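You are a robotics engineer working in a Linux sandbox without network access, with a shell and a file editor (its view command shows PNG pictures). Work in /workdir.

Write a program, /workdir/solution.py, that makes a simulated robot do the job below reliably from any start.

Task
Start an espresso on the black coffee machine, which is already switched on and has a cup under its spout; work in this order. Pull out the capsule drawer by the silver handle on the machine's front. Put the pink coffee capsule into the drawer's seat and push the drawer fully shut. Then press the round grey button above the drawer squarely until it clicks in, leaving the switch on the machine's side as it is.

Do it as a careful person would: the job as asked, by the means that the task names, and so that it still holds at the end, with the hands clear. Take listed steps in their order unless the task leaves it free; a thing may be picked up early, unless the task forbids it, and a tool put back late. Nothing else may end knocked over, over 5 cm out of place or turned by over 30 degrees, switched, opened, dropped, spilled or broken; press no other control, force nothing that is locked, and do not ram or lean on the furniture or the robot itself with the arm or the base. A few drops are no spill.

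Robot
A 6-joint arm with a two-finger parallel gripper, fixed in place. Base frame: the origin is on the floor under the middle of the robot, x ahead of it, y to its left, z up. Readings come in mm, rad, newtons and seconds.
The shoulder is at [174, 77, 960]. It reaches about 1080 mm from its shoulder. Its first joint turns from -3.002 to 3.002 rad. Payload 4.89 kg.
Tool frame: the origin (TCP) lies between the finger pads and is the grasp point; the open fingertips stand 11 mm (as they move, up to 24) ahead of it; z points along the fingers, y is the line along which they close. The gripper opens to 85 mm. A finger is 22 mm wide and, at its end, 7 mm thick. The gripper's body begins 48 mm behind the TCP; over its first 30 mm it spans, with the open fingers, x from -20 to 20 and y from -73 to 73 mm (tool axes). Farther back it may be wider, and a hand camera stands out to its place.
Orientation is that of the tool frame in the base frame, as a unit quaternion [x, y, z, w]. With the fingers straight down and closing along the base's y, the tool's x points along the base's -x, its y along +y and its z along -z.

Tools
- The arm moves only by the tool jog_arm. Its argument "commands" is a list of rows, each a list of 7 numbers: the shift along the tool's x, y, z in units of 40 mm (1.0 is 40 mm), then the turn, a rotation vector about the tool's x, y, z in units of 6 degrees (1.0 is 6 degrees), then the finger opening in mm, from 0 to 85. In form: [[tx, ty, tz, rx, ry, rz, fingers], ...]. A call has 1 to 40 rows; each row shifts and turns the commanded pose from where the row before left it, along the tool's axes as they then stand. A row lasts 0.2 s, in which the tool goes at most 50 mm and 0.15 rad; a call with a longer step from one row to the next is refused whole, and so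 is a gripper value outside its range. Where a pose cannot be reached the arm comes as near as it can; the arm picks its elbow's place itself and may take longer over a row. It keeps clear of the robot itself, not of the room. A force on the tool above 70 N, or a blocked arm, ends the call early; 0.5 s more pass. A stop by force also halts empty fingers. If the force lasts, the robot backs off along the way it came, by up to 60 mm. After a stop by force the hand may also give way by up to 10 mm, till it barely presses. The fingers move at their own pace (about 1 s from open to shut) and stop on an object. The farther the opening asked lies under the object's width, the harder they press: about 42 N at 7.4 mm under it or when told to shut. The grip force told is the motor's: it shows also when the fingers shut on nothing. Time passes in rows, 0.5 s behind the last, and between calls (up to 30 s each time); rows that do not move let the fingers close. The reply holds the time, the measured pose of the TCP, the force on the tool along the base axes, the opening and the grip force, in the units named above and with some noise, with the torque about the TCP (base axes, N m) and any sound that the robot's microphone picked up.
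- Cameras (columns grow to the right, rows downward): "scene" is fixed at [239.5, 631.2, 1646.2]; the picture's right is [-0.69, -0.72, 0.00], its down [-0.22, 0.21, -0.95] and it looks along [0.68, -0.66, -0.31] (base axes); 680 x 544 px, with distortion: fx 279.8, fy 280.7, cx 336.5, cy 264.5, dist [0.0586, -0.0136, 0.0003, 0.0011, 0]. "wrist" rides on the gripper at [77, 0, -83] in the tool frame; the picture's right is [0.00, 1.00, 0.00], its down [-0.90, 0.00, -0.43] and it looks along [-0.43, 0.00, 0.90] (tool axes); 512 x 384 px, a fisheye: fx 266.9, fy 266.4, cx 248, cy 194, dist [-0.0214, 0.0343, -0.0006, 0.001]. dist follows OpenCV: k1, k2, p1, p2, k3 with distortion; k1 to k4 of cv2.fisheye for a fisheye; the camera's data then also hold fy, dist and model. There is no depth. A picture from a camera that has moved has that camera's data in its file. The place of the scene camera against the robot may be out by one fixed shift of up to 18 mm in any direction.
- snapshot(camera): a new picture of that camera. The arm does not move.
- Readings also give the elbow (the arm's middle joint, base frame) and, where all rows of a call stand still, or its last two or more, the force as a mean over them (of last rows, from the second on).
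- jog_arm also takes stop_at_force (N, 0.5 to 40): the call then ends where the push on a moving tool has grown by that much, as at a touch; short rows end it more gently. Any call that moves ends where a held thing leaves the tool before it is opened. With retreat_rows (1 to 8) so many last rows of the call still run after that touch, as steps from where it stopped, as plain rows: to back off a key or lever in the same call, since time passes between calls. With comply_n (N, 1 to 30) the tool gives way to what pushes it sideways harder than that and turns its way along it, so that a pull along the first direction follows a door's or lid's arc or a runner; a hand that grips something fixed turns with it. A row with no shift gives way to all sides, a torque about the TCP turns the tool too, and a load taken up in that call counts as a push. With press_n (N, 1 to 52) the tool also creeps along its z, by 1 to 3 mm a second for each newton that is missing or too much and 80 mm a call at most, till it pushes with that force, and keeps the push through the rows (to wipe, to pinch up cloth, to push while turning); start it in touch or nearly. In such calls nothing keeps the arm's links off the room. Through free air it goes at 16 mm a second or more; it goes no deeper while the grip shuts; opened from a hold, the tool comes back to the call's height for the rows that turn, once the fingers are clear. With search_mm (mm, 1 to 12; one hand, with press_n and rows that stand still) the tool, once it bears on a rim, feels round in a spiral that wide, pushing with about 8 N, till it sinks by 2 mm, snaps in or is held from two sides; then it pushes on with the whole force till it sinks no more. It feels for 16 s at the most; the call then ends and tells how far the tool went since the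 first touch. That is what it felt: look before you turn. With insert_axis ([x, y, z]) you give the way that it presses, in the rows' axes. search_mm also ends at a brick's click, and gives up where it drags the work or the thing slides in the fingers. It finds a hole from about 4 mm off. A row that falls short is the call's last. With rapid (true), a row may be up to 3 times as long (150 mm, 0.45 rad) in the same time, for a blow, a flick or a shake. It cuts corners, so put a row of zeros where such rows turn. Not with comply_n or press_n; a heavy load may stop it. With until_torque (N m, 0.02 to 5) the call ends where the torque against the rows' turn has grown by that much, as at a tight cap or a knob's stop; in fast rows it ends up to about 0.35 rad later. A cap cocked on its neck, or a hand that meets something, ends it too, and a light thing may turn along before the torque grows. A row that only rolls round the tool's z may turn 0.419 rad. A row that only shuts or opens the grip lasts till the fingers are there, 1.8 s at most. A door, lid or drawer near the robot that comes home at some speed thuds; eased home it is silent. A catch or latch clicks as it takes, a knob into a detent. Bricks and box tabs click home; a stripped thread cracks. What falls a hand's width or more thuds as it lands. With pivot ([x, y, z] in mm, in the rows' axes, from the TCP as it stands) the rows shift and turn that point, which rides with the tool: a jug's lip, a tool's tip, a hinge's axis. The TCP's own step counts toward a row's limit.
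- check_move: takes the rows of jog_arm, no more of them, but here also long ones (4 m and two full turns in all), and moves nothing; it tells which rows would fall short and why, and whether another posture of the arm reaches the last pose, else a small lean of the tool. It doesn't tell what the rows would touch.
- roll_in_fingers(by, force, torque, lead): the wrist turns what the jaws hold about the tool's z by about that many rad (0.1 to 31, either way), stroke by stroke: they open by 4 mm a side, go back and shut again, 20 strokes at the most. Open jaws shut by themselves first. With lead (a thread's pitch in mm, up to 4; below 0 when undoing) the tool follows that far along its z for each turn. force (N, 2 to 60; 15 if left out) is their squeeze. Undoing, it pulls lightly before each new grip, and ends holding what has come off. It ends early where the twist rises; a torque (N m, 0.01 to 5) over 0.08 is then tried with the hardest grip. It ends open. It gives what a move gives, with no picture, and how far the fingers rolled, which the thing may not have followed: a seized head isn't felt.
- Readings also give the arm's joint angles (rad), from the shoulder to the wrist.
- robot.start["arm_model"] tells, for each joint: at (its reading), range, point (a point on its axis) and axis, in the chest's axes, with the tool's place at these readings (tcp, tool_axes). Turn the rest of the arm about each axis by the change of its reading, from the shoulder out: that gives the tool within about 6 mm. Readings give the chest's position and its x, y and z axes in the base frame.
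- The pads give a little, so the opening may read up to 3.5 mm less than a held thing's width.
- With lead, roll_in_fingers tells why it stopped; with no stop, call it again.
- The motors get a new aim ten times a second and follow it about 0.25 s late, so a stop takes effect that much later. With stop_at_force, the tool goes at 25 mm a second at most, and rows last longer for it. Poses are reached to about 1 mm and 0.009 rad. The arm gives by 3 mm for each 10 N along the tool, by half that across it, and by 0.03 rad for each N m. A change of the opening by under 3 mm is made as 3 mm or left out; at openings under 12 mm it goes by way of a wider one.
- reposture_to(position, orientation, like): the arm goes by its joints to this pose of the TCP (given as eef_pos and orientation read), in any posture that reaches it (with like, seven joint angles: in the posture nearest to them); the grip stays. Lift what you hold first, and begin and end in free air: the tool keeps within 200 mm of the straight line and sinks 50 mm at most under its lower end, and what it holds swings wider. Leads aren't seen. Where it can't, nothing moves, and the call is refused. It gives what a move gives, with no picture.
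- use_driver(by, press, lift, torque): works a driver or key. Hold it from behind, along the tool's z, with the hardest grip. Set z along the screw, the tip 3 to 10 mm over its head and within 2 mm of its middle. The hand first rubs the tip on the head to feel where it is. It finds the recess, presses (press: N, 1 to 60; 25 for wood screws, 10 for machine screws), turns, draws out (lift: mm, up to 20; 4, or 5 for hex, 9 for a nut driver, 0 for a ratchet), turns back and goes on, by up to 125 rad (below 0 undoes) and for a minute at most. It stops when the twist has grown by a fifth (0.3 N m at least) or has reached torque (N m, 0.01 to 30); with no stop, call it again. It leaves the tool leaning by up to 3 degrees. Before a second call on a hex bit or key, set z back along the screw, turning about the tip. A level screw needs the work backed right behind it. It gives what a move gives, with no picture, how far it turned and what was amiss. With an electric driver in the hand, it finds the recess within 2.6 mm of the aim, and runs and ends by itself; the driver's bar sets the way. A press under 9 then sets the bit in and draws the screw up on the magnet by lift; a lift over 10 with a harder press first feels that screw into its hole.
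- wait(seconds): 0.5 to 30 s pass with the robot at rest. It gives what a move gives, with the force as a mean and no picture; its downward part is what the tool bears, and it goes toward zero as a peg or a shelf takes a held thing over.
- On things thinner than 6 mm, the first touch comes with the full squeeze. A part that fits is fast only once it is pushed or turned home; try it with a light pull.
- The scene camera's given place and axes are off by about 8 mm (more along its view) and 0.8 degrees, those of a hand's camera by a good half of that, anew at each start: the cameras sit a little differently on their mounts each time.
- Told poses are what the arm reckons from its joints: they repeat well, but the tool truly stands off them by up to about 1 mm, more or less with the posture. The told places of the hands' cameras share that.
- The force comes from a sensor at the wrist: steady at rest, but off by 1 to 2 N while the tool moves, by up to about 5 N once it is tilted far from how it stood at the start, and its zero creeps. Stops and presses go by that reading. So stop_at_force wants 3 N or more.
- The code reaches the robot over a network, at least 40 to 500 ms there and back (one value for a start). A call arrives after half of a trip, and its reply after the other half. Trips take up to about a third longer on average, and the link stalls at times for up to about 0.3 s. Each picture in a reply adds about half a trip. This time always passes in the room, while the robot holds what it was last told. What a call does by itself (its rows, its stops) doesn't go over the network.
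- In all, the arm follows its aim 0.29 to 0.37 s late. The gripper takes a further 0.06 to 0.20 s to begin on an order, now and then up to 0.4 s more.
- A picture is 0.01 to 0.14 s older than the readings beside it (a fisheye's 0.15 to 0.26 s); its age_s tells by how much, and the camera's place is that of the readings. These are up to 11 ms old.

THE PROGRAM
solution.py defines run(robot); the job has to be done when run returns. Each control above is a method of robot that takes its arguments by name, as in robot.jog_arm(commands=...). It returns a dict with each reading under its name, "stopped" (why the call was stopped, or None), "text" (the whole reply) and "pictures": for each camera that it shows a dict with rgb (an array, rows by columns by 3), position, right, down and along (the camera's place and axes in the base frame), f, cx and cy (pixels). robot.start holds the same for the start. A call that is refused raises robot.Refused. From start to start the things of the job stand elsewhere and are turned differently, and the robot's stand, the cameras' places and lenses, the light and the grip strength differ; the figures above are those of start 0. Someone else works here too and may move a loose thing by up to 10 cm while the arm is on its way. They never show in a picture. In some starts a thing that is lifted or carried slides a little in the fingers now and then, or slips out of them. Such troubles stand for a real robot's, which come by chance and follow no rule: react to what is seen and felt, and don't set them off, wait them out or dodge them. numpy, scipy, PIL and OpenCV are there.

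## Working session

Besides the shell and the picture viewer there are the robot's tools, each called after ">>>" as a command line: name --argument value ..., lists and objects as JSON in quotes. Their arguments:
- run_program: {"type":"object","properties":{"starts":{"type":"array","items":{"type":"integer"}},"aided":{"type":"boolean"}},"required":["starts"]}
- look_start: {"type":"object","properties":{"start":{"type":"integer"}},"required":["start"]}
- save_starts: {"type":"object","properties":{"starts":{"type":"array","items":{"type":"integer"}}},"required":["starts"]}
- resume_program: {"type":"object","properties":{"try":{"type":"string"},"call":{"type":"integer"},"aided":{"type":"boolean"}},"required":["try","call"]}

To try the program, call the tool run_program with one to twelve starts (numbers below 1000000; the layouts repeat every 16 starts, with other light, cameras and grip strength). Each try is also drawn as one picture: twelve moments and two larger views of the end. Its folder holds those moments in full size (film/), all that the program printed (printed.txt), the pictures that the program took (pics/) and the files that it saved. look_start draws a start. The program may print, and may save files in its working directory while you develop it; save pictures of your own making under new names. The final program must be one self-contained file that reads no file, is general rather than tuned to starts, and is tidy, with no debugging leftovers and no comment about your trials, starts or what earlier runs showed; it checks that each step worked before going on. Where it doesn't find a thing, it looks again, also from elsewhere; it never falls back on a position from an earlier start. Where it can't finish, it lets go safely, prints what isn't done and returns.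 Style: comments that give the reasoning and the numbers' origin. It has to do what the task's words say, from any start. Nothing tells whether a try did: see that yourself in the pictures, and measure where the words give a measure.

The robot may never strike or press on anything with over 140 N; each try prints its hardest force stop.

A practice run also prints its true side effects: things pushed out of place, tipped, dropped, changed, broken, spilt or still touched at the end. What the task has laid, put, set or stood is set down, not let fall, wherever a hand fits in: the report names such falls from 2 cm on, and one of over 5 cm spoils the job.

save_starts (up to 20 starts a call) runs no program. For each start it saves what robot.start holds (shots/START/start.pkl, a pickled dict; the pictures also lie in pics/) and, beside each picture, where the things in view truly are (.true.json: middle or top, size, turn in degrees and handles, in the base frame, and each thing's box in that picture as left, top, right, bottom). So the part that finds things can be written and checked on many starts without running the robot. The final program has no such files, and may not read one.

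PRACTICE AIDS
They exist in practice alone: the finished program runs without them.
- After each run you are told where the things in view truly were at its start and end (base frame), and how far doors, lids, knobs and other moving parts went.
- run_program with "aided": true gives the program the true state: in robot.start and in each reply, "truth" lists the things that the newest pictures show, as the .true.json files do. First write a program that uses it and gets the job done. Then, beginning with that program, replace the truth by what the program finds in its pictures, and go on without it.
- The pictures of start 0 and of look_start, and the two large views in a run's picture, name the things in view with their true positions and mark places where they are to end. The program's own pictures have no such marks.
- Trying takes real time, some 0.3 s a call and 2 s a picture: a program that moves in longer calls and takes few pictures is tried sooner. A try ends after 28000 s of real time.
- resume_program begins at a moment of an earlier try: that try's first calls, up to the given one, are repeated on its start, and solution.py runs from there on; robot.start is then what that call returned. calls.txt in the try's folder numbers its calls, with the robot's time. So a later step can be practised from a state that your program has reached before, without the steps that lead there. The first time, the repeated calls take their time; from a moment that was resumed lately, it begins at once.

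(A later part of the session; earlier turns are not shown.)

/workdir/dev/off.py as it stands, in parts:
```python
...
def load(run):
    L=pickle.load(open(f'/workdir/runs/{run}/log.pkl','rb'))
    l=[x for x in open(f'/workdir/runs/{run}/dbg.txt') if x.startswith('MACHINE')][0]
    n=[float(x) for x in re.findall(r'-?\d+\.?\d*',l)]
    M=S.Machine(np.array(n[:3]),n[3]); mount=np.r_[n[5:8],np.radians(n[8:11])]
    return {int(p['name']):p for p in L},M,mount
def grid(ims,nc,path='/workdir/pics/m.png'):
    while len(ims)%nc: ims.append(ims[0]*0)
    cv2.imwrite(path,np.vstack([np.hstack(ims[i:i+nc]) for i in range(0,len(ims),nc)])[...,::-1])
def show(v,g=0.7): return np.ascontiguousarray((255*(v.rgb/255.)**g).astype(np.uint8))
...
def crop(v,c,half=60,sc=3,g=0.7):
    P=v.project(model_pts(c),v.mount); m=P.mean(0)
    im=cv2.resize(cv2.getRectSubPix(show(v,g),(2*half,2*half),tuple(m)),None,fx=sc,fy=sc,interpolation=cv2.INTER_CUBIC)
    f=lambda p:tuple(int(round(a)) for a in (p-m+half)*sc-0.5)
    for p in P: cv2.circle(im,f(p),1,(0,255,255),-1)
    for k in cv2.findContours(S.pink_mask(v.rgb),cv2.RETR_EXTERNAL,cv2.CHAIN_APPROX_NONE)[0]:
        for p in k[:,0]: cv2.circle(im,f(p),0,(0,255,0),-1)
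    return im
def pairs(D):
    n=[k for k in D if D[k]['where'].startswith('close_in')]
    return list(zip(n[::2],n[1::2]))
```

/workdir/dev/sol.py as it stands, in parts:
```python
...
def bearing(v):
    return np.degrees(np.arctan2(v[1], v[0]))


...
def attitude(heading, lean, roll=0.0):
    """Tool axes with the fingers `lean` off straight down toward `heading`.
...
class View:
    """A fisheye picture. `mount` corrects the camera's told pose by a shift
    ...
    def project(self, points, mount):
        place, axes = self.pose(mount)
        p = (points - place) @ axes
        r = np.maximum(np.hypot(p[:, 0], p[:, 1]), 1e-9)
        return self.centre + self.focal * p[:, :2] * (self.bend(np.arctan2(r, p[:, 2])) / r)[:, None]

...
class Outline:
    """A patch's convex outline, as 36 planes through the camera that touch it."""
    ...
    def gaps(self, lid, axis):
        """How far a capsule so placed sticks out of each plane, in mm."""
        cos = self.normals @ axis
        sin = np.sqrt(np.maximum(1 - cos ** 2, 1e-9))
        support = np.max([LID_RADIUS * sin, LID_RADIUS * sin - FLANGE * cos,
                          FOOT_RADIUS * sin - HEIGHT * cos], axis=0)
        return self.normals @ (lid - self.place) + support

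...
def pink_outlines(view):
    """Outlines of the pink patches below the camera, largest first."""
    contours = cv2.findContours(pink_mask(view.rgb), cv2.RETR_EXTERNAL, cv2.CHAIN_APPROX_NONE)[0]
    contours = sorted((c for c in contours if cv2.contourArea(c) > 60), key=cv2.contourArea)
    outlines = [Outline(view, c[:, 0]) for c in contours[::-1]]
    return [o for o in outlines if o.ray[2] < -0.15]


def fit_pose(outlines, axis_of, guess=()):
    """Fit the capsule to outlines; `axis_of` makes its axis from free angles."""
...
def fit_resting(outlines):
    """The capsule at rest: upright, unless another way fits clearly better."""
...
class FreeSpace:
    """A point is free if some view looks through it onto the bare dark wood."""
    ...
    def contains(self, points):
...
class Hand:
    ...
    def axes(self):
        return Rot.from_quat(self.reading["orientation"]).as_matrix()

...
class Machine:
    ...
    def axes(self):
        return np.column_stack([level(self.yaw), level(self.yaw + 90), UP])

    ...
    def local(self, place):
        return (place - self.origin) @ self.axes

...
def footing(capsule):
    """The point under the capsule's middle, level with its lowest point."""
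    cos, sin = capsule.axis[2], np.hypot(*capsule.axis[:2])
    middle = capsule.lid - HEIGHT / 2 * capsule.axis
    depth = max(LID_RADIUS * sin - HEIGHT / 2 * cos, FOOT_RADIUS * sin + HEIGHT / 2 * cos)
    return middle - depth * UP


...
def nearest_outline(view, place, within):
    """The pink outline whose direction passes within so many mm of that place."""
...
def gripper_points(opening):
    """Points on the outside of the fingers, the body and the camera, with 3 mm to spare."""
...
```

```bash
cd /workdir && cat dev/wrap.py dev/mk.sh dev/off.py dev/t1.py dev/ev.sh; ls; ls tries 2>/dev/null | tail -20
```

```text
# ---- development logging
import pickle as _pk, sys as _sys, traceback as _tb
DROPS=0; DROP_ROWS=3
_LOG=[]; _TXT=open('dbg.txt','w')
def _say(*a):
    print(*a,file=_TXT); _TXT.flush()
np.set_printoptions(precision=1,suppress=True,linewidth=200)
def _where():
    f=_sys._getframe(2); n=[]
    while f and f.f_code.co_name not in ('run',):
        if f.f_code.co_name not in('jog','move','go','w','look','fingers','call'): n.append(f.f_code.co_name)
        f=f.f_back
    return '<'.join(n[:2])
class _Proxy:
    def __init__(s,r): s.r=r; s.start=r.start; s.Refused=r.Refused; s.last=r.start; s.n=0; s.drops=DROPS; s.rng=np.random.default_rng(int(abs(r.start['eef_pos'][0]*r.start['eef_pos'][1])*10))
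    def __getattr__(s,k):
        def call(**kw):
            drop=False
            if k=='jog_arm' and s.drops and _where()=='travel<set_in_seat':
                rows=[list(x) for x in kw['commands']]; j=int(s.rng.integers(0,DROP_ROWS))
                s.drops-=1; drop=True; w0=rows[0][6]; rows=(rows+[[0]*6+[w0]]*9)[:j+3]
                for x in rows[j:]: x[6]=60
                _say('DROP',j); s.r.jog_arm(commands=rows); s.n+=1; kw=dict(commands=[[0]*6+[w0]]*2)
            r=getattr(s.r,k)(**kw); s.n+=1
            if drop: r['stopped']='left (simulated)'
            T=r.get('truth') or []
            cap=[(t['centre'],t['tilt'],t['yaw']) for t in T if t['name']=='coffee capsule'][:1]
            dr=[t['now'] for t in T if t['name'] in('capsule drawer','brew button')]
            if k=='snapshot':
                p=dict(r['pictures'][kw['camera']]); p.update(tcp=np.array(s.last['eef_pos']),R=Rot.from_quat(s.last['orientation']).as_matrix(),truth=r.get('truth'),name=str(s.n),where=_where())
                _LOG.append(p); _say(s.n,'PIC',_where(),cap,dr)
            elif 'eef_pos' in r:
                s.last=r
                h=[l for l in r['text'].split('\n') if l.startswith('heard')]
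                _say(s.n,r['time_s'],_where(),{a:b for a,b in kw.items() if a!='commands'} or '',r['eef_pos'],'F',r['ft_force'],'w',r['gripper_width'],r['grip_force'],h or '',(r['stopped'] or '')[:110],cap,dr)
            return r
        return call
def _trace(name):
    f=globals()[name]
    def w(*a,**k):
        r=f(*a,**k)
        if name=='measure_machine': _say('MACHINE',a[1].origin,round(a[1].yaw,2),len(a[1].sightings),a[0].mount[:3],np.degrees(a[0].mount[3:]))
        elif name=='close_in': _say('   ',name,r and r[0])
        elif name=='grasps': _say('   ',name,[(round(g.heading),g.lean,round(g.width)) for g in r])
        else: _say('   ',name,str(r)[:200])
        return r
    globals()[name]=w
for _n in ('measure_machine','fit_resting','close_in','still_there','seated','pick','slide_drawer','grasps'):
    if _n in globals(): _trace(_n)
_run=run
def run(robot):
    try: _run(_Proxy(robot))
    finally: _pk.dump(_LOG,open('log.pkl','wb'))
# usage: mk.sh DROPS DROP_ROWS
cd /workdir; (cat dev/sol.py; sed "s/^DROPS=0; DROP_ROWS=3/DROPS=${1:-0}; DROP_ROWS=${2:-3}/" dev/wrap.py) > solution.py; python3 -m pyflakes dev/sol.py 2>/dev/null; python3 -c "import ast;ast.parse(open('solution.py').read())"
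import sys,pickle,re,numpy as np,cv2,importlib.util
sys.path.insert(0,'/workdir/dev')
import sol as S
np.set_printoptions(precision=1,suppress=True,linewidth=200)
def load(run):
    L=pickle.load(open(f'/workdir/runs/{run}/log.pkl','rb'))
    l=[x for x in open(f'/workdir/runs/{run}/dbg.txt') if x.startswith('MACHINE')][0]
    n=[float(x) for x in re.findall(r'-?\d+\.?\d*',l)]
    M=S.Machine(np.array(n[:3]),n[3]); mount=np.r_[n[5:8],np.radians(n[8:11])]
    return {int(p['name']):p for p in L},M,mount
def grid(ims,nc,path='/workdir/pics/m.png'):
    while len(ims)%nc: ims.append(ims[0]*0)
    cv2.imwrite(path,np.vstack([np.hstack(ims[i:i+nc]) for i in range(0,len(ims),nc)])[...,::-1])
def show(v,g=0.7): return np.ascontiguousarray((255*(v.rgb/255.)**g).astype(np.uint8))
def model_pts(c):
    a=c.axis; u=S.unit(np.cross(a,[.3,.5,.1])); w=np.cross(a,u); t=np.linspace(0,2*np.pi,40)[:,None]
    ring=np.cos(t)*u+np.sin(t)*w
    return np.r_[c.lid+S.LID_RADIUS*ring,c.lid-S.HEIGHT*a+S.FOOT_RADIUS*ring]
def crop(v,c,half=60,sc=3,g=0.7):
    P=v.project(model_pts(c),v.mount); m=P.mean(0)
    im=cv2.resize(cv2.getRectSubPix(show(v,g),(2*half,2*half),tuple(m)),None,fx=sc,fy=sc,interpolation=cv2.INTER_CUBIC)
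    f=lambda p:tuple(int(round(a)) for a in (p-m+half)*sc-0.5)
    for p in P: cv2.circle(im,f(p),1,(0,255,255),-1)
    for k in cv2.findContours(S.pink_mask(v.rgb),cv2.RETR_EXTERNAL,cv2.CHAIN_APPROX_NONE)[0]:
        for p in k[:,0]: cv2.circle(im,f(p),0,(0,255,0),-1)
    return im
def pairs(D):
    n=[k for k in D if D[k]['where'].startswith('close_in')]
    return list(zip(n[::2],n[1::2]))
from off import *
ims=[]
for run,i in (('017_start37',0),('017_start38',4),('017_start43',2)):
    D,M,m=load(run); a,b=pairs(D)[i]
    V=[S.View(D[k],m) for k in (a,b)]
    c=S.fit_resting([S.pink_outlines(v)[0] for v in V]); print(c)
    st=[k for k in D if k>b and D[k]['where'].startswith('still')][:2]
    for k in st:
        v=S.View(D[k],m); V.append(v); o=S.pink_outlines(v)
        if o: g=o[0].gaps(c.lid,c.axis); print(k,g.min(),g.mean())
    ims+=[crop(v,c,45,4) for v in V[:2]]+[crop(v,c,60,3) for v in V[2:]]
grid(ims,4)
# events of a run: ev.sh prefix
for d in $(ls -d /workdir/runs/$1_start* | sort -t t -k3 -n); do echo "== $(basename $d): $(tail -c 110 $d/printed.txt | sed 's/Done: .*/DONE/')"; python3 - $d <<'P'
import sys,re
L=open(sys.argv[1]+'/dbg.txt').read().split('\n'); last=''
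def c(s): return re.sub(r'\.0(?=[\],)])','',re.sub(r' +',' ',s.replace('array','').replace('np.float64','').replace('Capsule','')))
for l in L:
    m=re.search(r'\[\(\[.*?\)\]',l)
    if m: last=m.group(0)
    if l.startswith('DROP'): print(' ',l)
    elif l.startswith('    close_in'): print('  seen',re.sub(r'(misfit=\(\d\.\d\d)\d*',r'\1',c(l[13:])),'true',c(last))
    elif l.startswith('    pick'): print('  pick',re.sub(r'(\.\d)\d+',r'\1',c(l[9:]).split('place')[0]))
    elif l.startswith('    seated True') or l.startswith('    still_there False'): print(' ',l.strip())
    elif 'stopped in' in l and not re.search('set_down|slide_dr',l): print('  !',c(l)[:150])
    if 'thud' in l: print('  thud',l[:40])
P
done | sed 's/lid=//; s/axis=//; s/misfit=//; s/Grasp//; s/stopped in row/STOP/; s/the force on the tool changed.*//; s/<load_capsule//; s/{.*}//; s/[()]//g; s/\([0-9]\)\.\([],]\)/\1\2/g' | cut -c1-135
dev
pics
runs
shots
solution.py
start0
tab.py
```

```bash
cd /workdir/dev && cat > t2.py <<'E'
from off import *
ims=[]
for run in ('017_start37','017_start38','017_start39','017_start43','017_start44'):
    D,M,m=load(run); a,b=pairs(D)[0]
    V=[S.View(D[k],m) for k in (a,b)]
    c=S.fit_resting([S.pink_outlines(v)[0] for v in V]); F=S.FreeSpace(V)
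    out=S.bearing(c.lid-S.BASE_AXIS)
    print(run,c,'outward',round(out),'yaw',round(M.yaw), 'local',M.local(c.lid))
    row=[]
    for turn in range(-120,75,15):
        h=M.yaw+turn; axes=S.attitude(h,25); ground=S.footing(c)[2]
        place=c.lid-axes[:,2]*max(2.0,(ground+S.TIP_ROOM-c.lid[2])/-axes[2,2])
        pts=place+S.gripper_points(S.OPENING)@axes.T
        row.append((turn,int((~F.contains(pts)).sum())))
    print(row)
    h=M.yaw-30; axes=S.attitude(h,25); place=c.lid-2*axes[:,2]; pts=place+S.gripper_points(S.OPENING)@axes.T
    fr=F.contains(pts)
    for v,bare in F.views:
        im=show(v); im[~bare]=(im[~bare]*0.6+np.array([0,0,100])).astype(np.uint8)
        for p,f in zip(v.project(pts,m),fr): cv2.circle(im,tuple(int(x) for x in p),2,(0,255,0) if f else (255,255,0),-1)
        ims.append(im)
grid(ims[:8],4)
E
python3 t2.py
```

```text
017_start37 Capsule(lid=array([ 726.3, -418.6, 1058.3]), axis=array([0., 0., 1.]), misfit=np.float64(1.0332044919816057)) outward -32 yaw 0 local [  44.3 -364.2 -126.8]
[(-120, 3), (-105, 1), (-90, 0), (-75, 0), (-60, 0), (-45, 1), (-30, 2), (-15, 1), (0, 1), (15, 1), (30, 2), (45, 2), (60, 1)]
017_start38 Capsule(lid=array([ 772.2, -449.2, 1057.5]), axis=array([0., 0., 1.]), misfit=np.float64(0.8891118577595803)) outward -32 yaw 0 local [  41.1 -345.5 -128. ]
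[(-120, 4), (-105, 3), (-90, 1), (-75, 1), (-60, 1), (-45, 2), (-30, 3), (-15, 3), (0, 2), (15, 2), (30, 3), (45, 1), (60, 2)]
017_start39 Capsule(lid=array([ 792. ,  344.8, 1055.3]), axis=array([0., 0., 1.]), misfit=np.float64(0.9522911397203953)) outward 25 yaw 45 local [  21.6 -262.2 -128.9]
[(-120, 6), (-105, 3), (-90, 2), (-75, 3), (-60, 5), (-45, 6), (-30, 7), (-15, 5), (0, 7), (15, 3), (30, 5), (45, 2), (60, 0)]
017_start43 Capsule(lid=array([ 795. , -518.4, 1056.9]), axis=array([0., 0., 1.]), misfit=np.float64(0.648940523498044)) outward -35 yaw 0 local [  13.7 -364.5 -127.3]
[(-120, 2), (-105, 0), (-90, 0), (-75, 1), (-60, 3), (-45, 3), (-30, 3), (-15, 3), (0, 2), (15, 2), (30, 1), (45, 1), (60, 2)]
017_start44 Capsule(lid=array([ 771. , -421.6, 1057.5]), axis=array([0., 0., 1.]), misfit=np.float64(1.016647778637097)) outward -31 yaw 0 local [  38.8 -366.6 -127.2]
[(-120, 2), (-105, 1), (-90, 0), (-75, 0), (-60, 0), (-45, 0), (-30, 1), (-15, 2), (0, 2), (15, 1), (30, 2), (45, 2), (60, 0)]
```

View /workdir/pics/m.png

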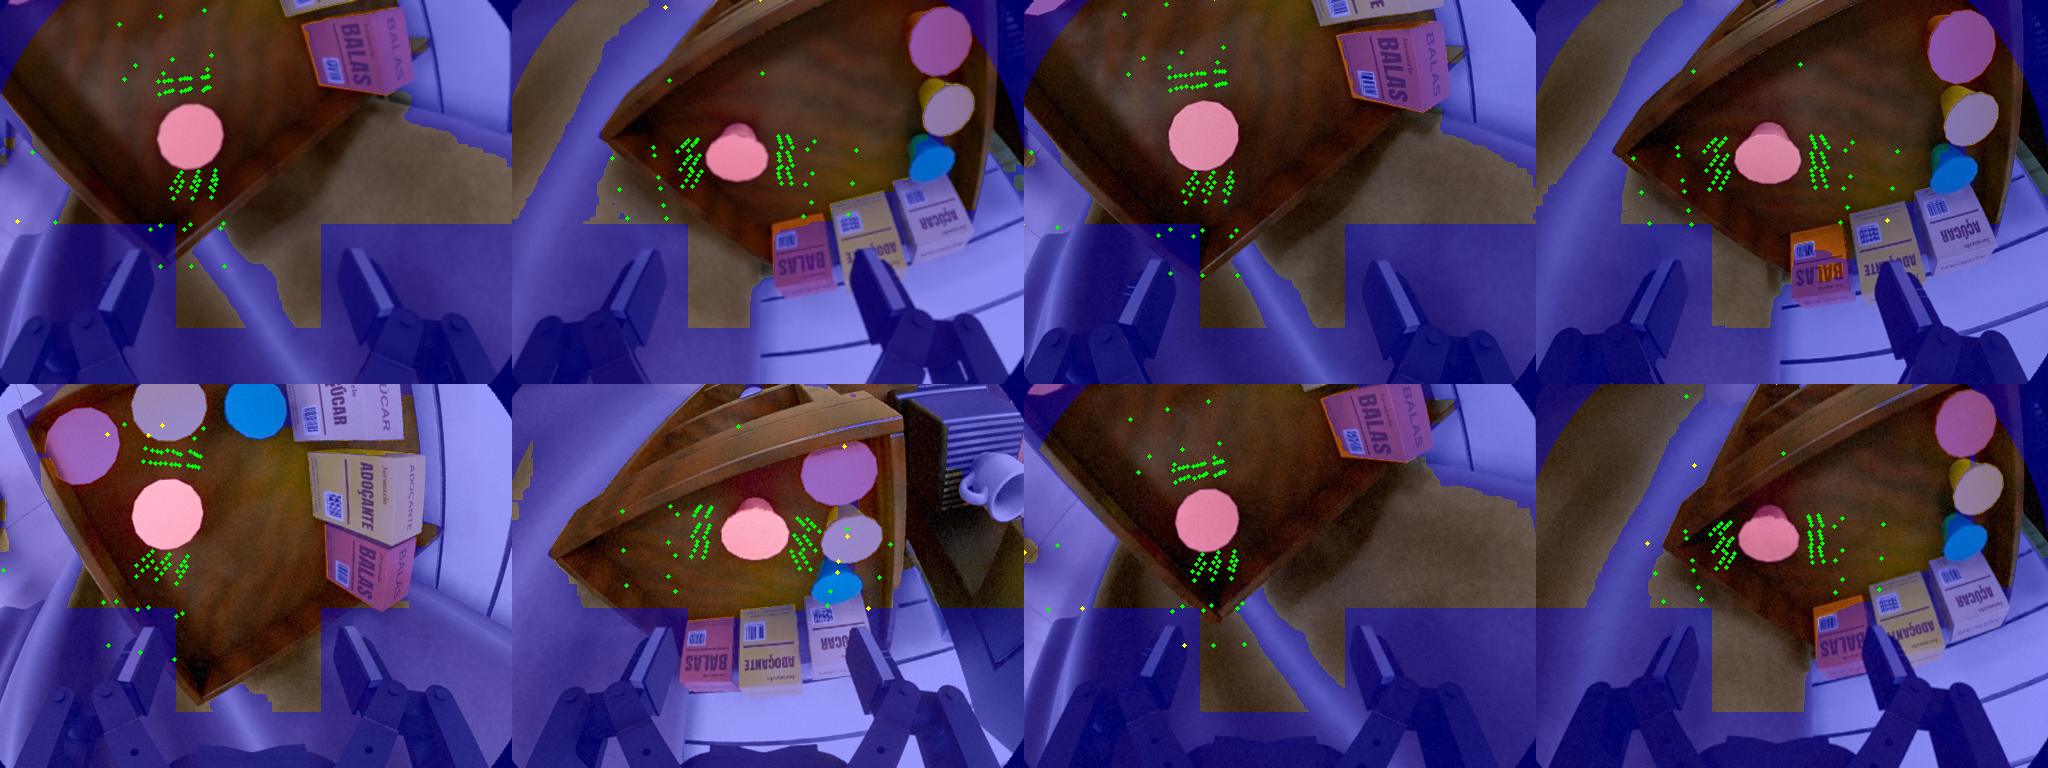

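```bash
cd /workdir/dev && cat > t3.py <<'E'
from off import *
for run in ('017_start37','017_start38','017_start39','017_start43','017_start44'):
    D,M,m=load(run); a,b=pairs(D)[0]
    V=[S.View(D[k],m) for k in (a,b)]
    O=[S.pink_outlines(v)[0] for v in V]
    c=S.fit_resting(O)
    t=[t for t in D[a]['truth'] if t['name']=='coffee capsule'][0]
    print(run,c.lid,round(c.misfit,2),t['centre'],t.get('size'), 'single',[ (S.fit_resting([o]).lid,round(S.fit_resting([o]).misfit,2)) for o in O])
    for o in O: print('   ',(o.gaps(c.lid,c.axis)/np.linalg.norm(c.lid-o.place)*o.focal+0.8)[::2], round(np.linalg.norm(c.lid-o.place)))
E
python3 t3.py; bash ev.sh 017 | sed -n '/start43/,/start44/p' | head -70
```

```text
017_start37 [ 726.3 -418.6 1058.3] 1.03 [727.0, -420.0, 1040.0] [46.0, 44.0, 31.0] single [(array([ 726.6, -417. , 1064.9]), np.float64(0.22)), (array([ 722.9, -416.1, 1062.1]), np.float64(0.33))]
    [-0.5 -0.1 -0.2 -0.5 -1.3 -1.8 -2.2 -2.  -2.3 -2.2 -2.3 -2.  -1.4 -1.1 -0.7 -0.6 -0.1  0.4] 189
    [-1.2 -1.7 -1.6 -1.1 -1.3 -1.6 -1.4 -0.8 -1.6 -0.8 -0.8  0.1  0.   0.3  0.4  0.2 -0.3 -1.1] 205
017_start38 [ 772.2 -449.2 1057.5] 0.89 [772.0, -451.0, 1040.0] [46.0, 44.0, 31.0] single [(array([ 772.5, -448.2, 1062.7]), np.float64(0.21)), (array([ 770.1, -447.5, 1059.8]), np.float64(0.27))]
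    [ 0.3  0.2 -0.1 -0.8 -0.7 -1.2 -1.3 -2.1 -2.1 -1.6 -1.7 -1.9 -1.4 -1.6 -1.  -0.4 -0.4 -0.4] 177
    [-0.7 -1.2 -0.8 -0.8 -1.  -1.2 -1.1 -1.1 -1.1 -1.  -0.3 -0.5  0.1  0.1  0.1 -0.1  0.1 -0.5] 191
017_start39 [ 792.   344.8 1055.3] 0.95 [793.0, 345.0, 1040.0] [46.0, 44.0, 31.0] single [(array([ 791.6,  345.7, 1061.7]), np.float64(0.28)), (array([ 790.4,  344.3, 1056.6]), np.float64(0.36))]
    [-0.1 -0.4 -0.1 -0.1 -0.4 -1.3 -1.9 -2.  -2.4 -2.6 -2.7 -2.6 -1.7 -1.5 -1.3 -1.1 -0.6 -0.1] 178
    [ 0.2 -0.3 -0.6 -0.4 -0.6 -0.7 -0.8 -1.8 -1.3 -0.5 -0.7  0.2  0.3  0.7  0.6  0.1  0.  -0.7] 187
017_start43 [ 795.  -518.4 1056.9] 0.65 [795.0, -520.0, 1040.0] [46.0, 44.0, 31.0] single [(array([ 795.2, -517.2, 1061.4]), np.float64(0.2)), (array([ 793.9, -517.8, 1057.8]), np.float64(0.45))]
    [-0.  -0.5 -0.6 -0.5 -0.8 -1.5 -1.1 -1.  -1.2 -0.7 -1.1 -0.8 -0.8 -0.7 -0.8 -0.5 -0.3 -0.2] 197
    [-0.7 -1.2 -1.1  0.1 -0.1 -0.1 -0.3 -0.4 -0.8 -0.4 -0.3  0.5  0.6  0.5  0.5  0.3 -0.1 -0.6] 209
017_start44 [ 771.  -421.6 1057.5] 1.02 [772.0, -422.0, 1040.0] [46.0, 44.0, 31.0] single [(array([ 771.1, -420.1, 1064.5]), np.float64(0.29)), (array([ 767.7, -419. , 1061.2]), np.float64(0.26))]
    [ 0.5 -0.1 -0.3 -0.2 -0.5 -0.9 -1.9 -2.3 -2.1 -1.9 -2.6 -2.4 -2.  -1.2 -0.6 -1.  -0.9  0.2] 194
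    [-1.  -0.8 -1.  -1.2 -1.5 -1.7 -1.5 -1.3 -1.7 -0.3 -1.1 -0.5  0.1  0.3  0.4 -0.1  0.  -0.3] 209
== 017_start43: ule could not be put into the seat. Not done: put the capsule in its seat, shut the drawer, press the button.
  seen [ 795.1, -518.4, 1056.9], [0, 0, 1], 0.66 true [[795, -520, 1040], 0, 51]
  pick heading=-90.3, lean=25, 
  DROP 0
  seen [ 885.4, -527.9, 1025.2], [-0, -0, -1], 0.38 true [[885, -530, 1040], 180, 117]
  pick heading=-30.3, lean=32, 
  seen [ 801.6, -513.4, 1045.6], [1. , 0.1, 0.3], 0.99 true [[786, -516, 1042], 75, -125]
  ! 92 168.8 pick  [786, -510.3, 1085.4] F [-0.5, 0.2, 1.1] w 62.3 0.9 STOP 5: 
  still_there False
  pick None
  seen [ 801.1, -513.2, 1045.9], [1. , 0.1, 0.3], 0.81 true [[786, -516, 1042], 75, -125]
  ! 111 199.6 pick  [785.6, -509.3, 1085.9] F [0.5, 0.1, 1.7] w 62.3 0.1 STOP 4: 
  ! 117 207.5 pick  [786.1, -509.9, 1085.3] F [0, 0.7, 0.6] w 62.3 0.2 STOP 4: 
  still_there False
  pick None
  seen [ 801.3, -513.5, 1045.5], [1. , 0.1, 0.3], 0.98 true [[786, -516, 1042], 75, -125]
  ! 142 246.9 pick  [785.7, -510.6, 1085.6] F [0.4, 0.3, 1.8] w 62.3 0.0 STOP 4: 
  still_there False
  pick None
  seen [ 801.7, -512.9, 1045.3], [1. , 0.1, 0.3], 0.97 true [[786, -516, 1042], 75, -125]
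  ! 179 302.8 pick  [786.1, -510.2, 1085.5] F [-0.1, 0.6, 1.7] w 62.3 0.1 STOP 4: 
  ! 185 311.0 pick  [787.3, -509.9, 1078.6] F [1.1, 0.7, 1.5] w 62.3 0.2 STOP 6: 
  still_there False
  pick None
  seen [ 801.5, -513.4, 1045.2], [1. , 0.1, 0.3], 0.89 true [[786, -516, 1042], 75, -125]
  ! 216 359.5 pick  [785.8, -509.5, 1085.3] F [0.8, 0.2, 1.8] w 62.3 0.0 STOP 4: 
  ! 222 367.4 pick  [786.9, -509.9, 1085.3] F [0.8, 0.3, 1] w 62.3 0.0 STOP 4: 
  still_there False
  pick None
  seen [ 801.4, -513.3, 1045.8], [1. , 0.1, 0.3], 0.93 true [[786, -516, 1042], 75, -125]
  ! 247 408.6 pick  [785.8, -509.8, 1085.6] F [0.4, 0.6, 1.4] w 62.3 0.1 STOP 4: 
  ! 253 416.8 pick  [787.5, -510.1, 1078.5] F [1.8, 0.2, 1.8] w 62.3 0.0 STOP 6: 
  still_there False
  pick None
  seen [ 801.4, -513.5, 1045.2], [1. , 0.1, 0.3], 0.92 true [[786, -516, 1042], 75, -125]
  ! 272 448.1 pick  [785.9, -510.4, 1085.5] F [0.4, 0.6, 1.3] w 62.3 0.0 STOP 4: 
  ! 278 455.9 pick  [787, -510.1, 1085.5] F [0.8, 0.2, 1.1] w 62.3 0.0 STOP 4: 
  still_there False
  pick None
  seen [ 801.4, -513.5, 1045.4], [1. , 0.1, 0.3], 0.85 true [[786, -516, 1042], 75, -125]
  ! 297 487.1 pick  [786.2, -510.2, 1085.4] F [0.3, 0, 1.7] w 62.3 0.7 STOP 4: 
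  ! 303 494.9 pick  [785.7, -509.7, 1085.8] F [0.6, 0.5, 1.2] w 62.3 0.1 STOP 4: 
  still_there False
  pick None
  seen [ 801.1, -513.9, 1045.2], [1. , 0. , 0.3], 0.90 true [[786, -516, 1042], 75, -125]
  ! 322 525.9 pick  [785.4, -509.8, 1085.6] F [0.6, -0.1, 1.3] w 62.3 0.0 STOP 4: 
  ! 328 534.2 pick  [787, -509.7, 1078.3] F [1.5, -0.2, 1.9] w 62.3 0.1 STOP 6: 
  still_there False
  pick None
  seen [ 801.5, -514.1, 1044.9], [1. , 0. , 0.3], 0.89 true [[786, -516, 1042], 75, -125]
  ! 359 582.6 pick  [785.8, -509.8, 1085.6] F [1.3, 0.3, 1.2] w 62.3 0.6 STOP 4: 
  ! 365 590.8 pick  [787.3, -509.6, 1078.5] F [1.5, 0.1, 2.1] w 62.3 0.1 STOP 6: 
  still_there False
  pick None
  seen [ 801.6, -513. , 1045.9], [1. , 0.1, 0.3], 0.93 true [[786, -516, 1042], 75, -125]
  ! 384 622.2 pick  [786.3, -510.2, 1085.4] F [0.4, 0.1, 1.6] w 62.3 0.1 STOP 4: 
  ! 390 630.5 pick  [788, -509.6, 1078.5] F [1.6, -0.2, 1.3] w 62.3 0.0 STOP 6: 
  still_there False
  pick None
  seen [ 801.3, -513.7, 1045. ], [1. , 0.1, 0.3], 0.90 true [[786, -516, 1042], 75, -125]
  ! 409 661.7 pick  [786.2, -509.7, 1085.6] F [0.7, 0.3, 1.8] w 62.3 0.1 STOP 4: 
  ! 415 669.6 pick  [786.4, -510, 1085.6] F [1.1, -0.1, 1.6] w 62.3 0.1 STOP 4: 
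  still_there False
  pick None
== 017_start44: DONE
```

```bash
cd /workdir/dev && cat > t4.py <<'E'
from off import *
ims=[]
for run in ('017_start43','017_start38'):
    D,M,m=load(run)
    txt=open(f'/workdir/runs/{run}/dbg.txt').read().split('\n')
    bad=[int(txt[i-1].split()[0]) for i,l in enumerate(txt) if l.startswith('    still_there False')]
    print(run,bad)
    P=pairs(D)
    for k in bad[:4]:
        a,b=[p for p in P if p[1]<k][-1]
        V=[S.View(D[j],m) for j in (a,b)]
        c=S.fit_resting([S.pink_outlines(v)[0] for v in V])
        v=S.View(D[k],m); O=S.pink_outlines(v)
        print(k,c,[(round(o.gaps(c.lid,c.axis).min(),1),round(o.gaps(c.lid,c.axis).mean(),1), round(np.linalg.norm(o.rough-v.place)/np.linalg.norm(c.lid-v.place),2)) for o in O])
        ims.append(crop(v,c,90,2))
grid(ims,4)
E
python3 t4.py
```

```text
017_start43 [99, 124, 149, 192, 229, 260, 285, 310, 335, 372, 397, 422]
99 Capsule(lid=array([ 801.5, -513.4, 1045.6]), axis=array([1. , 0.1, 0.3]), misfit=np.float64(0.9936478527986251)) [(np.float64(0.4), np.float64(14.4), np.float64(2.53))]
124 Capsule(lid=array([ 801. , -513.2, 1045.9]), axis=array([1. , 0.1, 0.3]), misfit=np.float64(0.8029356555268683)) [(np.float64(6.4), np.float64(13.7), np.float64(2.21))]
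149 Capsule(lid=array([ 801.1, -513.5, 1045.5]), axis=array([1. , 0.1, 0.3]), misfit=np.float64(0.9804769649459063)) [(np.float64(11.8), np.float64(17.0), np.float64(3.5))]
192 Capsule(lid=array([ 801.6, -512.9, 1045.3]), axis=array([1. , 0.1, 0.3]), misfit=np.float64(0.9665108751925825)) [(np.float64(8.9), np.float64(13.8), np.float64(2.24))]
017_start38 [42, 157, 170, 183, 196]
42 Capsule(lid=array([ 772.2, -449.2, 1057.5]), axis=array([0., 0., 1.]), misfit=np.float64(0.8891118577595803)) [(np.float64(-37.7), np.float64(3.4), np.float64(1.09))]
157 Capsule(lid=array([ 766.9, -438.2, 1047.3]), axis=array([-0.5,  0.8,  0.3]), misfit=np.float64(0.665056547065427)) [(np.float64(-11.1), np.float64(-0.9), np.float64(0.89))]
170 Capsule(lid=array([ 766.7, -438.2, 1047.5]), axis=array([-0.5,  0.8,  0.3]), misfit=np.float64(0.7866450825371134)) [(np.float64(-11.0), np.float64(-0.9), np.float64(0.89))]
183 Capsule(lid=array([ 767. , -438.5, 1047.2]), axis=array([-0.5,  0.8,  0.3]), misfit=np.float64(0.7916226093506367)) [(np.float64(-10.6), np.float64(-0.7), np.float64(0.89))]
```

View /workdir/pics/m.png

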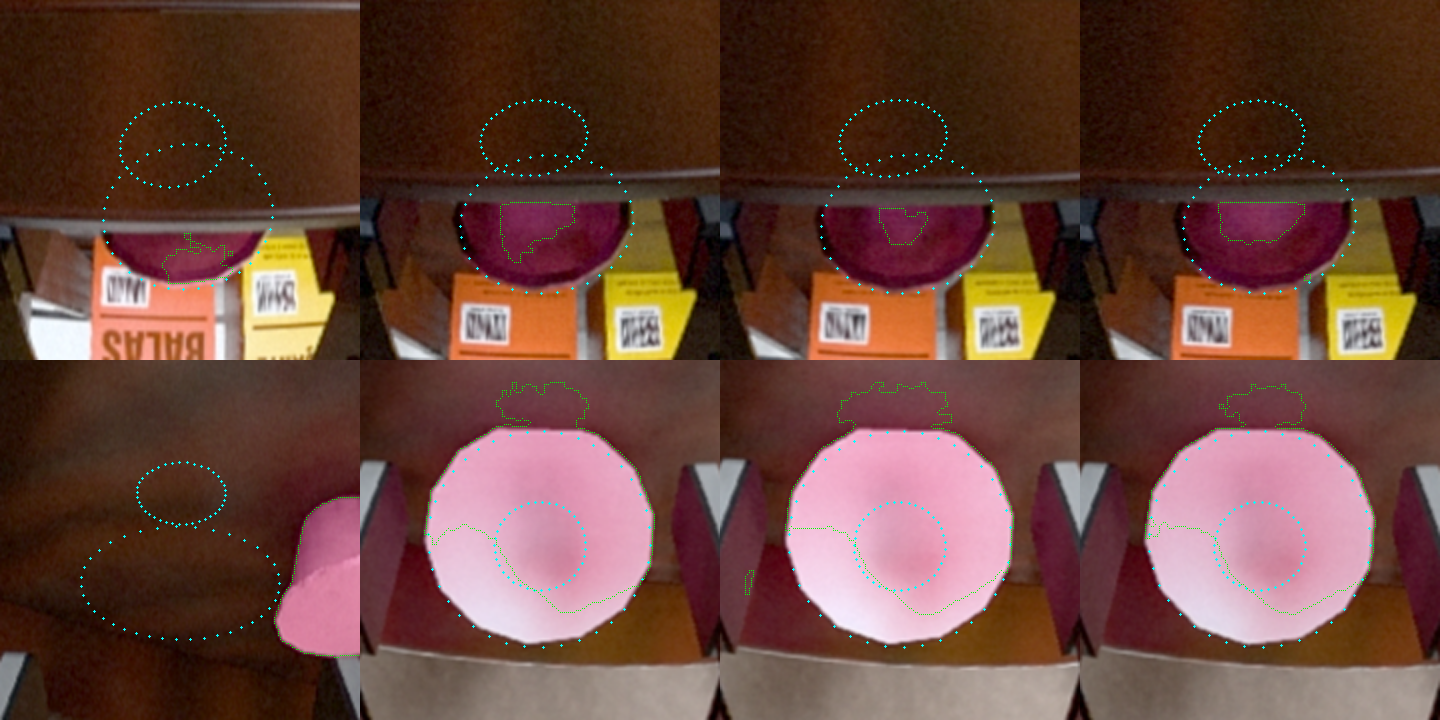

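```bash
cd /workdir/dev && ls ../runs | sed 's/_start.*//' | sort | uniq -c | tr '\n' ' '; cat > t5.py <<'E'
from off import *
import glob,os,pickle
# dataset of all capsule pictures with truth
out=[]
for d in sorted(glob.glob('/workdir/runs/0*_start*')):
    run=os.path.basename(d)
    try: D,M,m=load(run)
    except Exception as e: continue
    for k,p in D.items():
        if not p.get('truth') or 'where' not in p: continue
        if p['where'].startswith(('sight','spot_machine')): continue
        t=[t for t in p['truth'] if t['name']=='coffee capsule']
        out.append((run,k,p['where'],t[0] if t else None))
import collections
print(collections.Counter((r[:3],w) for r,k,w,t in out))
print(out[-1])
E
python3 t5.py
```

```text
      1 002       1 003       1 004       1 005       6 006       1 007       1 008      12 009      12 010       1 011       1 012      12 013       1 014       6 016       5 017 Counter({('016', 'close_in<load_capsule'): 94, ('017', 'close_in<load_capsule'): 94, ('017', 'still_there<pick'): 92, ('016', 'still_there<pick'): 80, ('010', 'close_in<load_capsule'): 44, ('010', 'still_there<pick'): 39, ('009', 'close_in<load_capsule'): 30, ('013', 'close_in<load_capsule'): 28, ('009', 'still_there<pick'): 27, ('009', 'seated<load_capsule'): 24, ('010', 'seated<load_capsule'): 22, ('013', 'still_there<pick'): 22, ('013', 'seated<load_capsule'): 20, ('010', 'spot_capsule<load_capsule'): 13, ('016', 'spot_capsule<load_capsule'): 13, ('009', 'spot_capsule<load_capsule'): 12, ('009', 'held_capsule<set_in_seat'): 12, ('010', 'held_capsule<set_in_seat'): 11, ('013', 'spot_capsule<load_capsule'): 10, ('013', 'held_capsule<set_in_seat'): 10, ('017', 'spot_capsule<load_capsule'): 10, ('016', 'seated<load_capsule'): 6, ('017', 'set_in_seat<load_capsule'):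 4, ('016', 'set_in_seat<load_capsule'): 3, ('008', 'close_in<load_capsule'): 2, ('008', 'still_there<pick'): 2, ('008', 'seated<load_capsule'): 2, ('008', 'spot_capsule<load_capsule'): 1, ('008', 'held_capsule<set_in_seat'): 1})
('017_start44', 144, 'close_in<load_capsule', {'name': 'coffee capsule', 'centre': [696.0, -75.0, 1120.0], 'size': [46.0, 44.0, 31.0], 'yaw': -153.0, 'tilt': 0, 'foot_top_z': [1105.0, 1136.0]})
```

```bash
cd /workdir/dev && cat > t6.py <<'E'
from off import *
import glob,os,pickle,collections,time
from multiprocessing import Pool
old=S.pink_mask
def mk(floor_abs,floor_rel,edge,win):
    def pink_mask(rgb):
        r, g, b = cv2.split(cv2.GaussianBlur(rgb, (0, 0), 0.8))
        hue = (r > floor_abs) & (g < 0.72 * r) & (b > g + 0.05 * r) & (b > 0.4 * r) & (b < 0.95 * r)
        hue = cv2.morphologyEx(hue.astype(np.uint8), cv2.MORPH_OPEN, np.ones((3, 3), np.uint8))
        red = r*hue
        core = (red > floor_rel*red.max()) & (red > edge*cv2.dilate(red,np.ones((win,win),np.uint8)))
        m = cv2.morphologyEx(core.astype(np.uint8), cv2.MORPH_CLOSE, np.ones((win, win), np.uint8)) & hue
        return cv2.morphologyEx(m, cv2.MORPH_OPEN, np.ones((3, 3), np.uint8))
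    return pink_mask
CFG={'old':(old,0.8),'old1.5':(old,1.5),'a':(mk(40,0.3,0.5,5),0.3),'a.8':(mk(40,0.3,0.5,5),0.8),'b':(mk(40,0.35,0.5,5),0.5),'c':(mk(40,0.3,0.6,5),0.3)}
def job(a):
    name,run=a; S.pink_mask,w=CFG[name]
    def errors(self,lid,axis):
        gap = self.gaps(lid, axis) / np.linalg.norm(lid - self.place) * self.focal + w
        return np.where(gap > 0, np.sqrt(np.log1p(gap ** 2)), -np.sqrt(2 * np.hypot(1, gap) - 2))
    S.Outline.errors=errors
    try: D,M,m=load(run)
    except Exception: return []
    res=[]; seen=set()
    for a,b in pairs(D):
        T=[[t for t in D[k]['truth'] if t['name']=='coffee capsule'] for k in (a,b)]
        if not T[0] or not T[1] or T[0][0]['centre']!=T[1][0]['centre']: continue
        t=T[0][0]; key=tuple(t['centre'])
        if key in seen: continue
        seen.add(key)
        V=[S.View(D[k],m) for k in (a,b)]
        O=[S.nearest_outline(v,np.array(t['centre']),130) for v in V]
        if None in O: res.append((run,a,t['tilt'],None)); continue
        c=S.fit_resting(O)
        res.append((run,a,t['tilt'],(np.degrees(np.arccos(c.axis[2])),c.lid-15.5*c.axis-t['centre'],S.footing(c)[2]-t['foot_top_z'][0],c.misfit,t['centre'][2])))
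    return res
if __name__=='__main__':
    runs=[os.path.basename(d) for d in sorted(glob.glob('/workdir/runs/01[3-7]*_start*'))]
    with Pool(os.cpu_count()) as P:
        for name in CFG:
            R=sum(P.map(job,[(name,r) for r in runs]),[])
            print('==',name,len(R),'none',[(r[0],r[1]) for r in R if r[3] is None],'wrong',[(r[0],r[1],r[2],round(r[3][0])) for r in R if r[3] and abs(r[3][0]-r[2])>25])
            for lab,f in (('up new',lambda r:r[2]<10 and r[0][:3]>='016' and r[3][4]<1100),('up old',lambda r:r[2]<10 and r[0][:3]<'016'),('seat',lambda r:r[2]<10 and r[3][4]>1100),('lying',lambda r:50<r[2]<120),('down',lambda r:r[2]>150)):
                Q=[r[3] for r in R if r[3] and f(r)]
                if Q: print('  ',lab,len(Q),'xy max',np.abs([q[1][:2] for q in Q]).max(0),'foot z mean/min/max',np.round([np.mean([q[2] for q in Q]),min(q[2] for q in Q),max(q[2] for q in Q)],1),'misfit mean/max',round(np.mean([q[3] for q in Q]),2),round(max(q[3] for q in Q),2))
E
nproc; OMP_NUM_THREADS=1 timeout 550 python3 t6.py
```

```text
2
== old 63 none [] wrong []
   up new 21 xy max [2.3 2.8] foot z mean/min/max [ 1.  -0.7  2.3] misfit mean/max 0.73 1.04
   up old 12 xy max [1.9 2.2] foot z mean/min/max [ 1.2 -2.6  3. ] misfit mean/max 0.65 0.84
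   seat 4 xy max [2.3 1.4] foot z mean/min/max [2.1 1.5 2.7] misfit mean/max 0.9 0.99
   lying 19 xy max [2.9 2.5] foot z mean/min/max [13.3  4.  16.4] misfit mean/max 0.63 0.99
   down 7 xy max [1.5 2.1] foot z mean/min/max [ 0.3 -1.4  1.5] misfit mean/max 0.57 0.75
== old1.5 63 none [] wrong [('016_start43', 116, 75, 0), ('016_start43', 139, 75, 0), ('017_start43', 85, 75, 0)]
   up new 21 xy max [1.7 2. ] foot z mean/min/max [-0.5 -2.2  1.1] misfit mean/max 0.54 0.76
   up old 12 xy max [4.6 1.3] foot z mean/min/max [-0.6 -4.8  1. ] misfit mean/max 0.48 0.75
   seat 4 xy max [1.  1.4] foot z mean/min/max [0.6 0.  1.1] misfit mean/max 0.71 0.78
   lying 19 xy max [6.  3.7] foot z mean/min/max [11.8  3.8 14.5] misfit mean/max 0.76 1.55
   down 7 xy max [1.1 1.3] foot z mean/min/max [-0.9 -2.1  0.4] misfit mean/max 0.5 0.68
== a 63 none [] wrong []
   up new 21 xy max [2.7 3. ] foot z mean/min/max [ 1.1 -0.6  2.3] misfit mean/max 0.75 1.03
   up old 12 xy max [2.3 2.4] foot z mean/min/max [ 1.6 -1.4  2.7] misfit mean/max 0.66 0.82
   seat 4 xy max [1.8 1.5] foot z mean/min/max [1.4 0.9 1.9] misfit mean/max 0.79 0.86
   lying 19 xy max [1.5 2.5] foot z mean/min/max [13.8  5.4 16.5] misfit mean/max 0.59 0.92
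   down 7 xy max [1.6 2.6] foot z mean/min/max [ 0.8 -1.1  1.8] misfit mean/max 0.65 0.78
== a.8 63 none [] wrong []
   up new 21 xy max [1.3 2.5] foot z mean/min/max [ 0.  -1.3  1.1] misfit mean/max 0.54 0.75
   up old 12 xy max [2.  1.8] foot z mean/min/max [ 0.3 -3.   1.5] misfit mean/max 0.46 0.58
   seat 4 xy max [0.9 1.5] foot z mean/min/max [ 0.4 -0.3  0.9] misfit mean/max 0.63 0.7
   lying 19 xy max [2.3 2. ] foot z mean/min/max [12.6  4.1 15.1] misfit mean/max 0.57 1.0
   down 7 xy max [0.8 1.9] foot z mean/min/max [-0.1 -1.5  0.8] misfit mean/max 0.48 0.68
== b 63 none [] wrong [('017_start43', 85, 75, 0)]
   up new 21 xy max [1.8 2.7] foot z mean/min/max [ 0.6 -0.8  1.7] misfit mean/max 0.64 0.87
   up old 12 xy max [1.4 1.9] foot z mean/min/max [ 0.9 -2.2  2.1] misfit mean/max 0.56 0.67
   seat 4 xy max [1.2 1.5] foot z mean/min/max [0.9 0.3 1.4] misfit mean/max 0.74 0.83
   lying 19 xy max [5.6 3.3] foot z mean/min/max [12.9  3.7 15.6] misfit mean/max 0.63 1.54
   down 7 xy max [1.3 2.3] foot z mean/min/max [ 0.4 -1.3  1.3] misfit mean/max 0.57 0.73
== c 63 none [] wrong []
   up new 21 xy max [2.  2.5] foot z mean/min/max [ 0.3 -0.9  1.6] misfit mean/max 0.59 0.86
   up old 12 xy max [1.3 2. ] foot z mean/min/max [ 0.6 -2.4  1.6] misfit mean/max 0.5 0.58
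   seat 4 xy max [1.3 1.5] foot z mean/min/max [0.7 0.1 1. ] misfit mean/max 0.69 0.75
   lying 19 xy max [2.6 2.1] foot z mean/min/max [13.1  4.1 15.7] misfit mean/max 0.55 0.97
   down 7 xy max [0.9 2.2] foot z mean/min/max [ 0.1 -1.2  1.2] misfit mean/max 0.54 0.73
```

```bash
cd /workdir/dev && cat > t7.py <<'E'
from t6 import *
CFG2={'old':old,'a':mk(40,0.3,0.5,5),'a50':mk(50,0.3,0.5,5),'a.25':mk(45,0.25,0.5,5)}
def job2(run):
    try: D,M,m=load(run)
    except Exception: return []
    res=[]
    for k,p in D.items():
        v=S.View(p,m); t=[t for t in p.get('truth') or [] if t['name']=='coffee capsule']
        for name,f in CFG2.items():
            S.pink_mask=f
            for i,o in enumerate(S.pink_outlines(v)):
                if t and np.linalg.norm(np.cross(o.ray,np.array(t[0]['centre'])-v.place))<30: continue
                c=S.fit_pose([o],lambda:S.UP)
                res.append((name,run,k,p.get('where','')[:8],i,round(np.linalg.norm(o.rough-v.place)),round(c.misfit,1), np.linalg.norm(c.lid-M.origin)<700,bool(t)))
    return res
if __name__=='__main__':
    runs=[os.path.basename(d) for d in sorted(glob.glob('/workdir/runs/01[0-7]*_start*'))]
    with Pool(2) as P: R=sum(P.map(job2,runs),[])
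    for name in CFG2:
        Q=[r for r in R if r[0]==name]
        print(name,len(Q),collections.Counter(r[3] for r in Q))
        print('  dangerous',[r[1:7] for r in Q if r[3] in('spot_cap','close_in','sight<me') and r[7] and r[6]<1.3][:30])
E
OMP_NUM_THREADS=1 timeout 550 python3 t7.py
```

```text
old 0 Counter()
  dangerous []
a 1 Counter({'still_th': 1})
  dangerous []
a50 1 Counter({'still_th': 1})
  dangerous []
a.25 11 Counter({'still_th': 9, 'held_cap': 1, 'seated<l': 1})
  dangerous []
```

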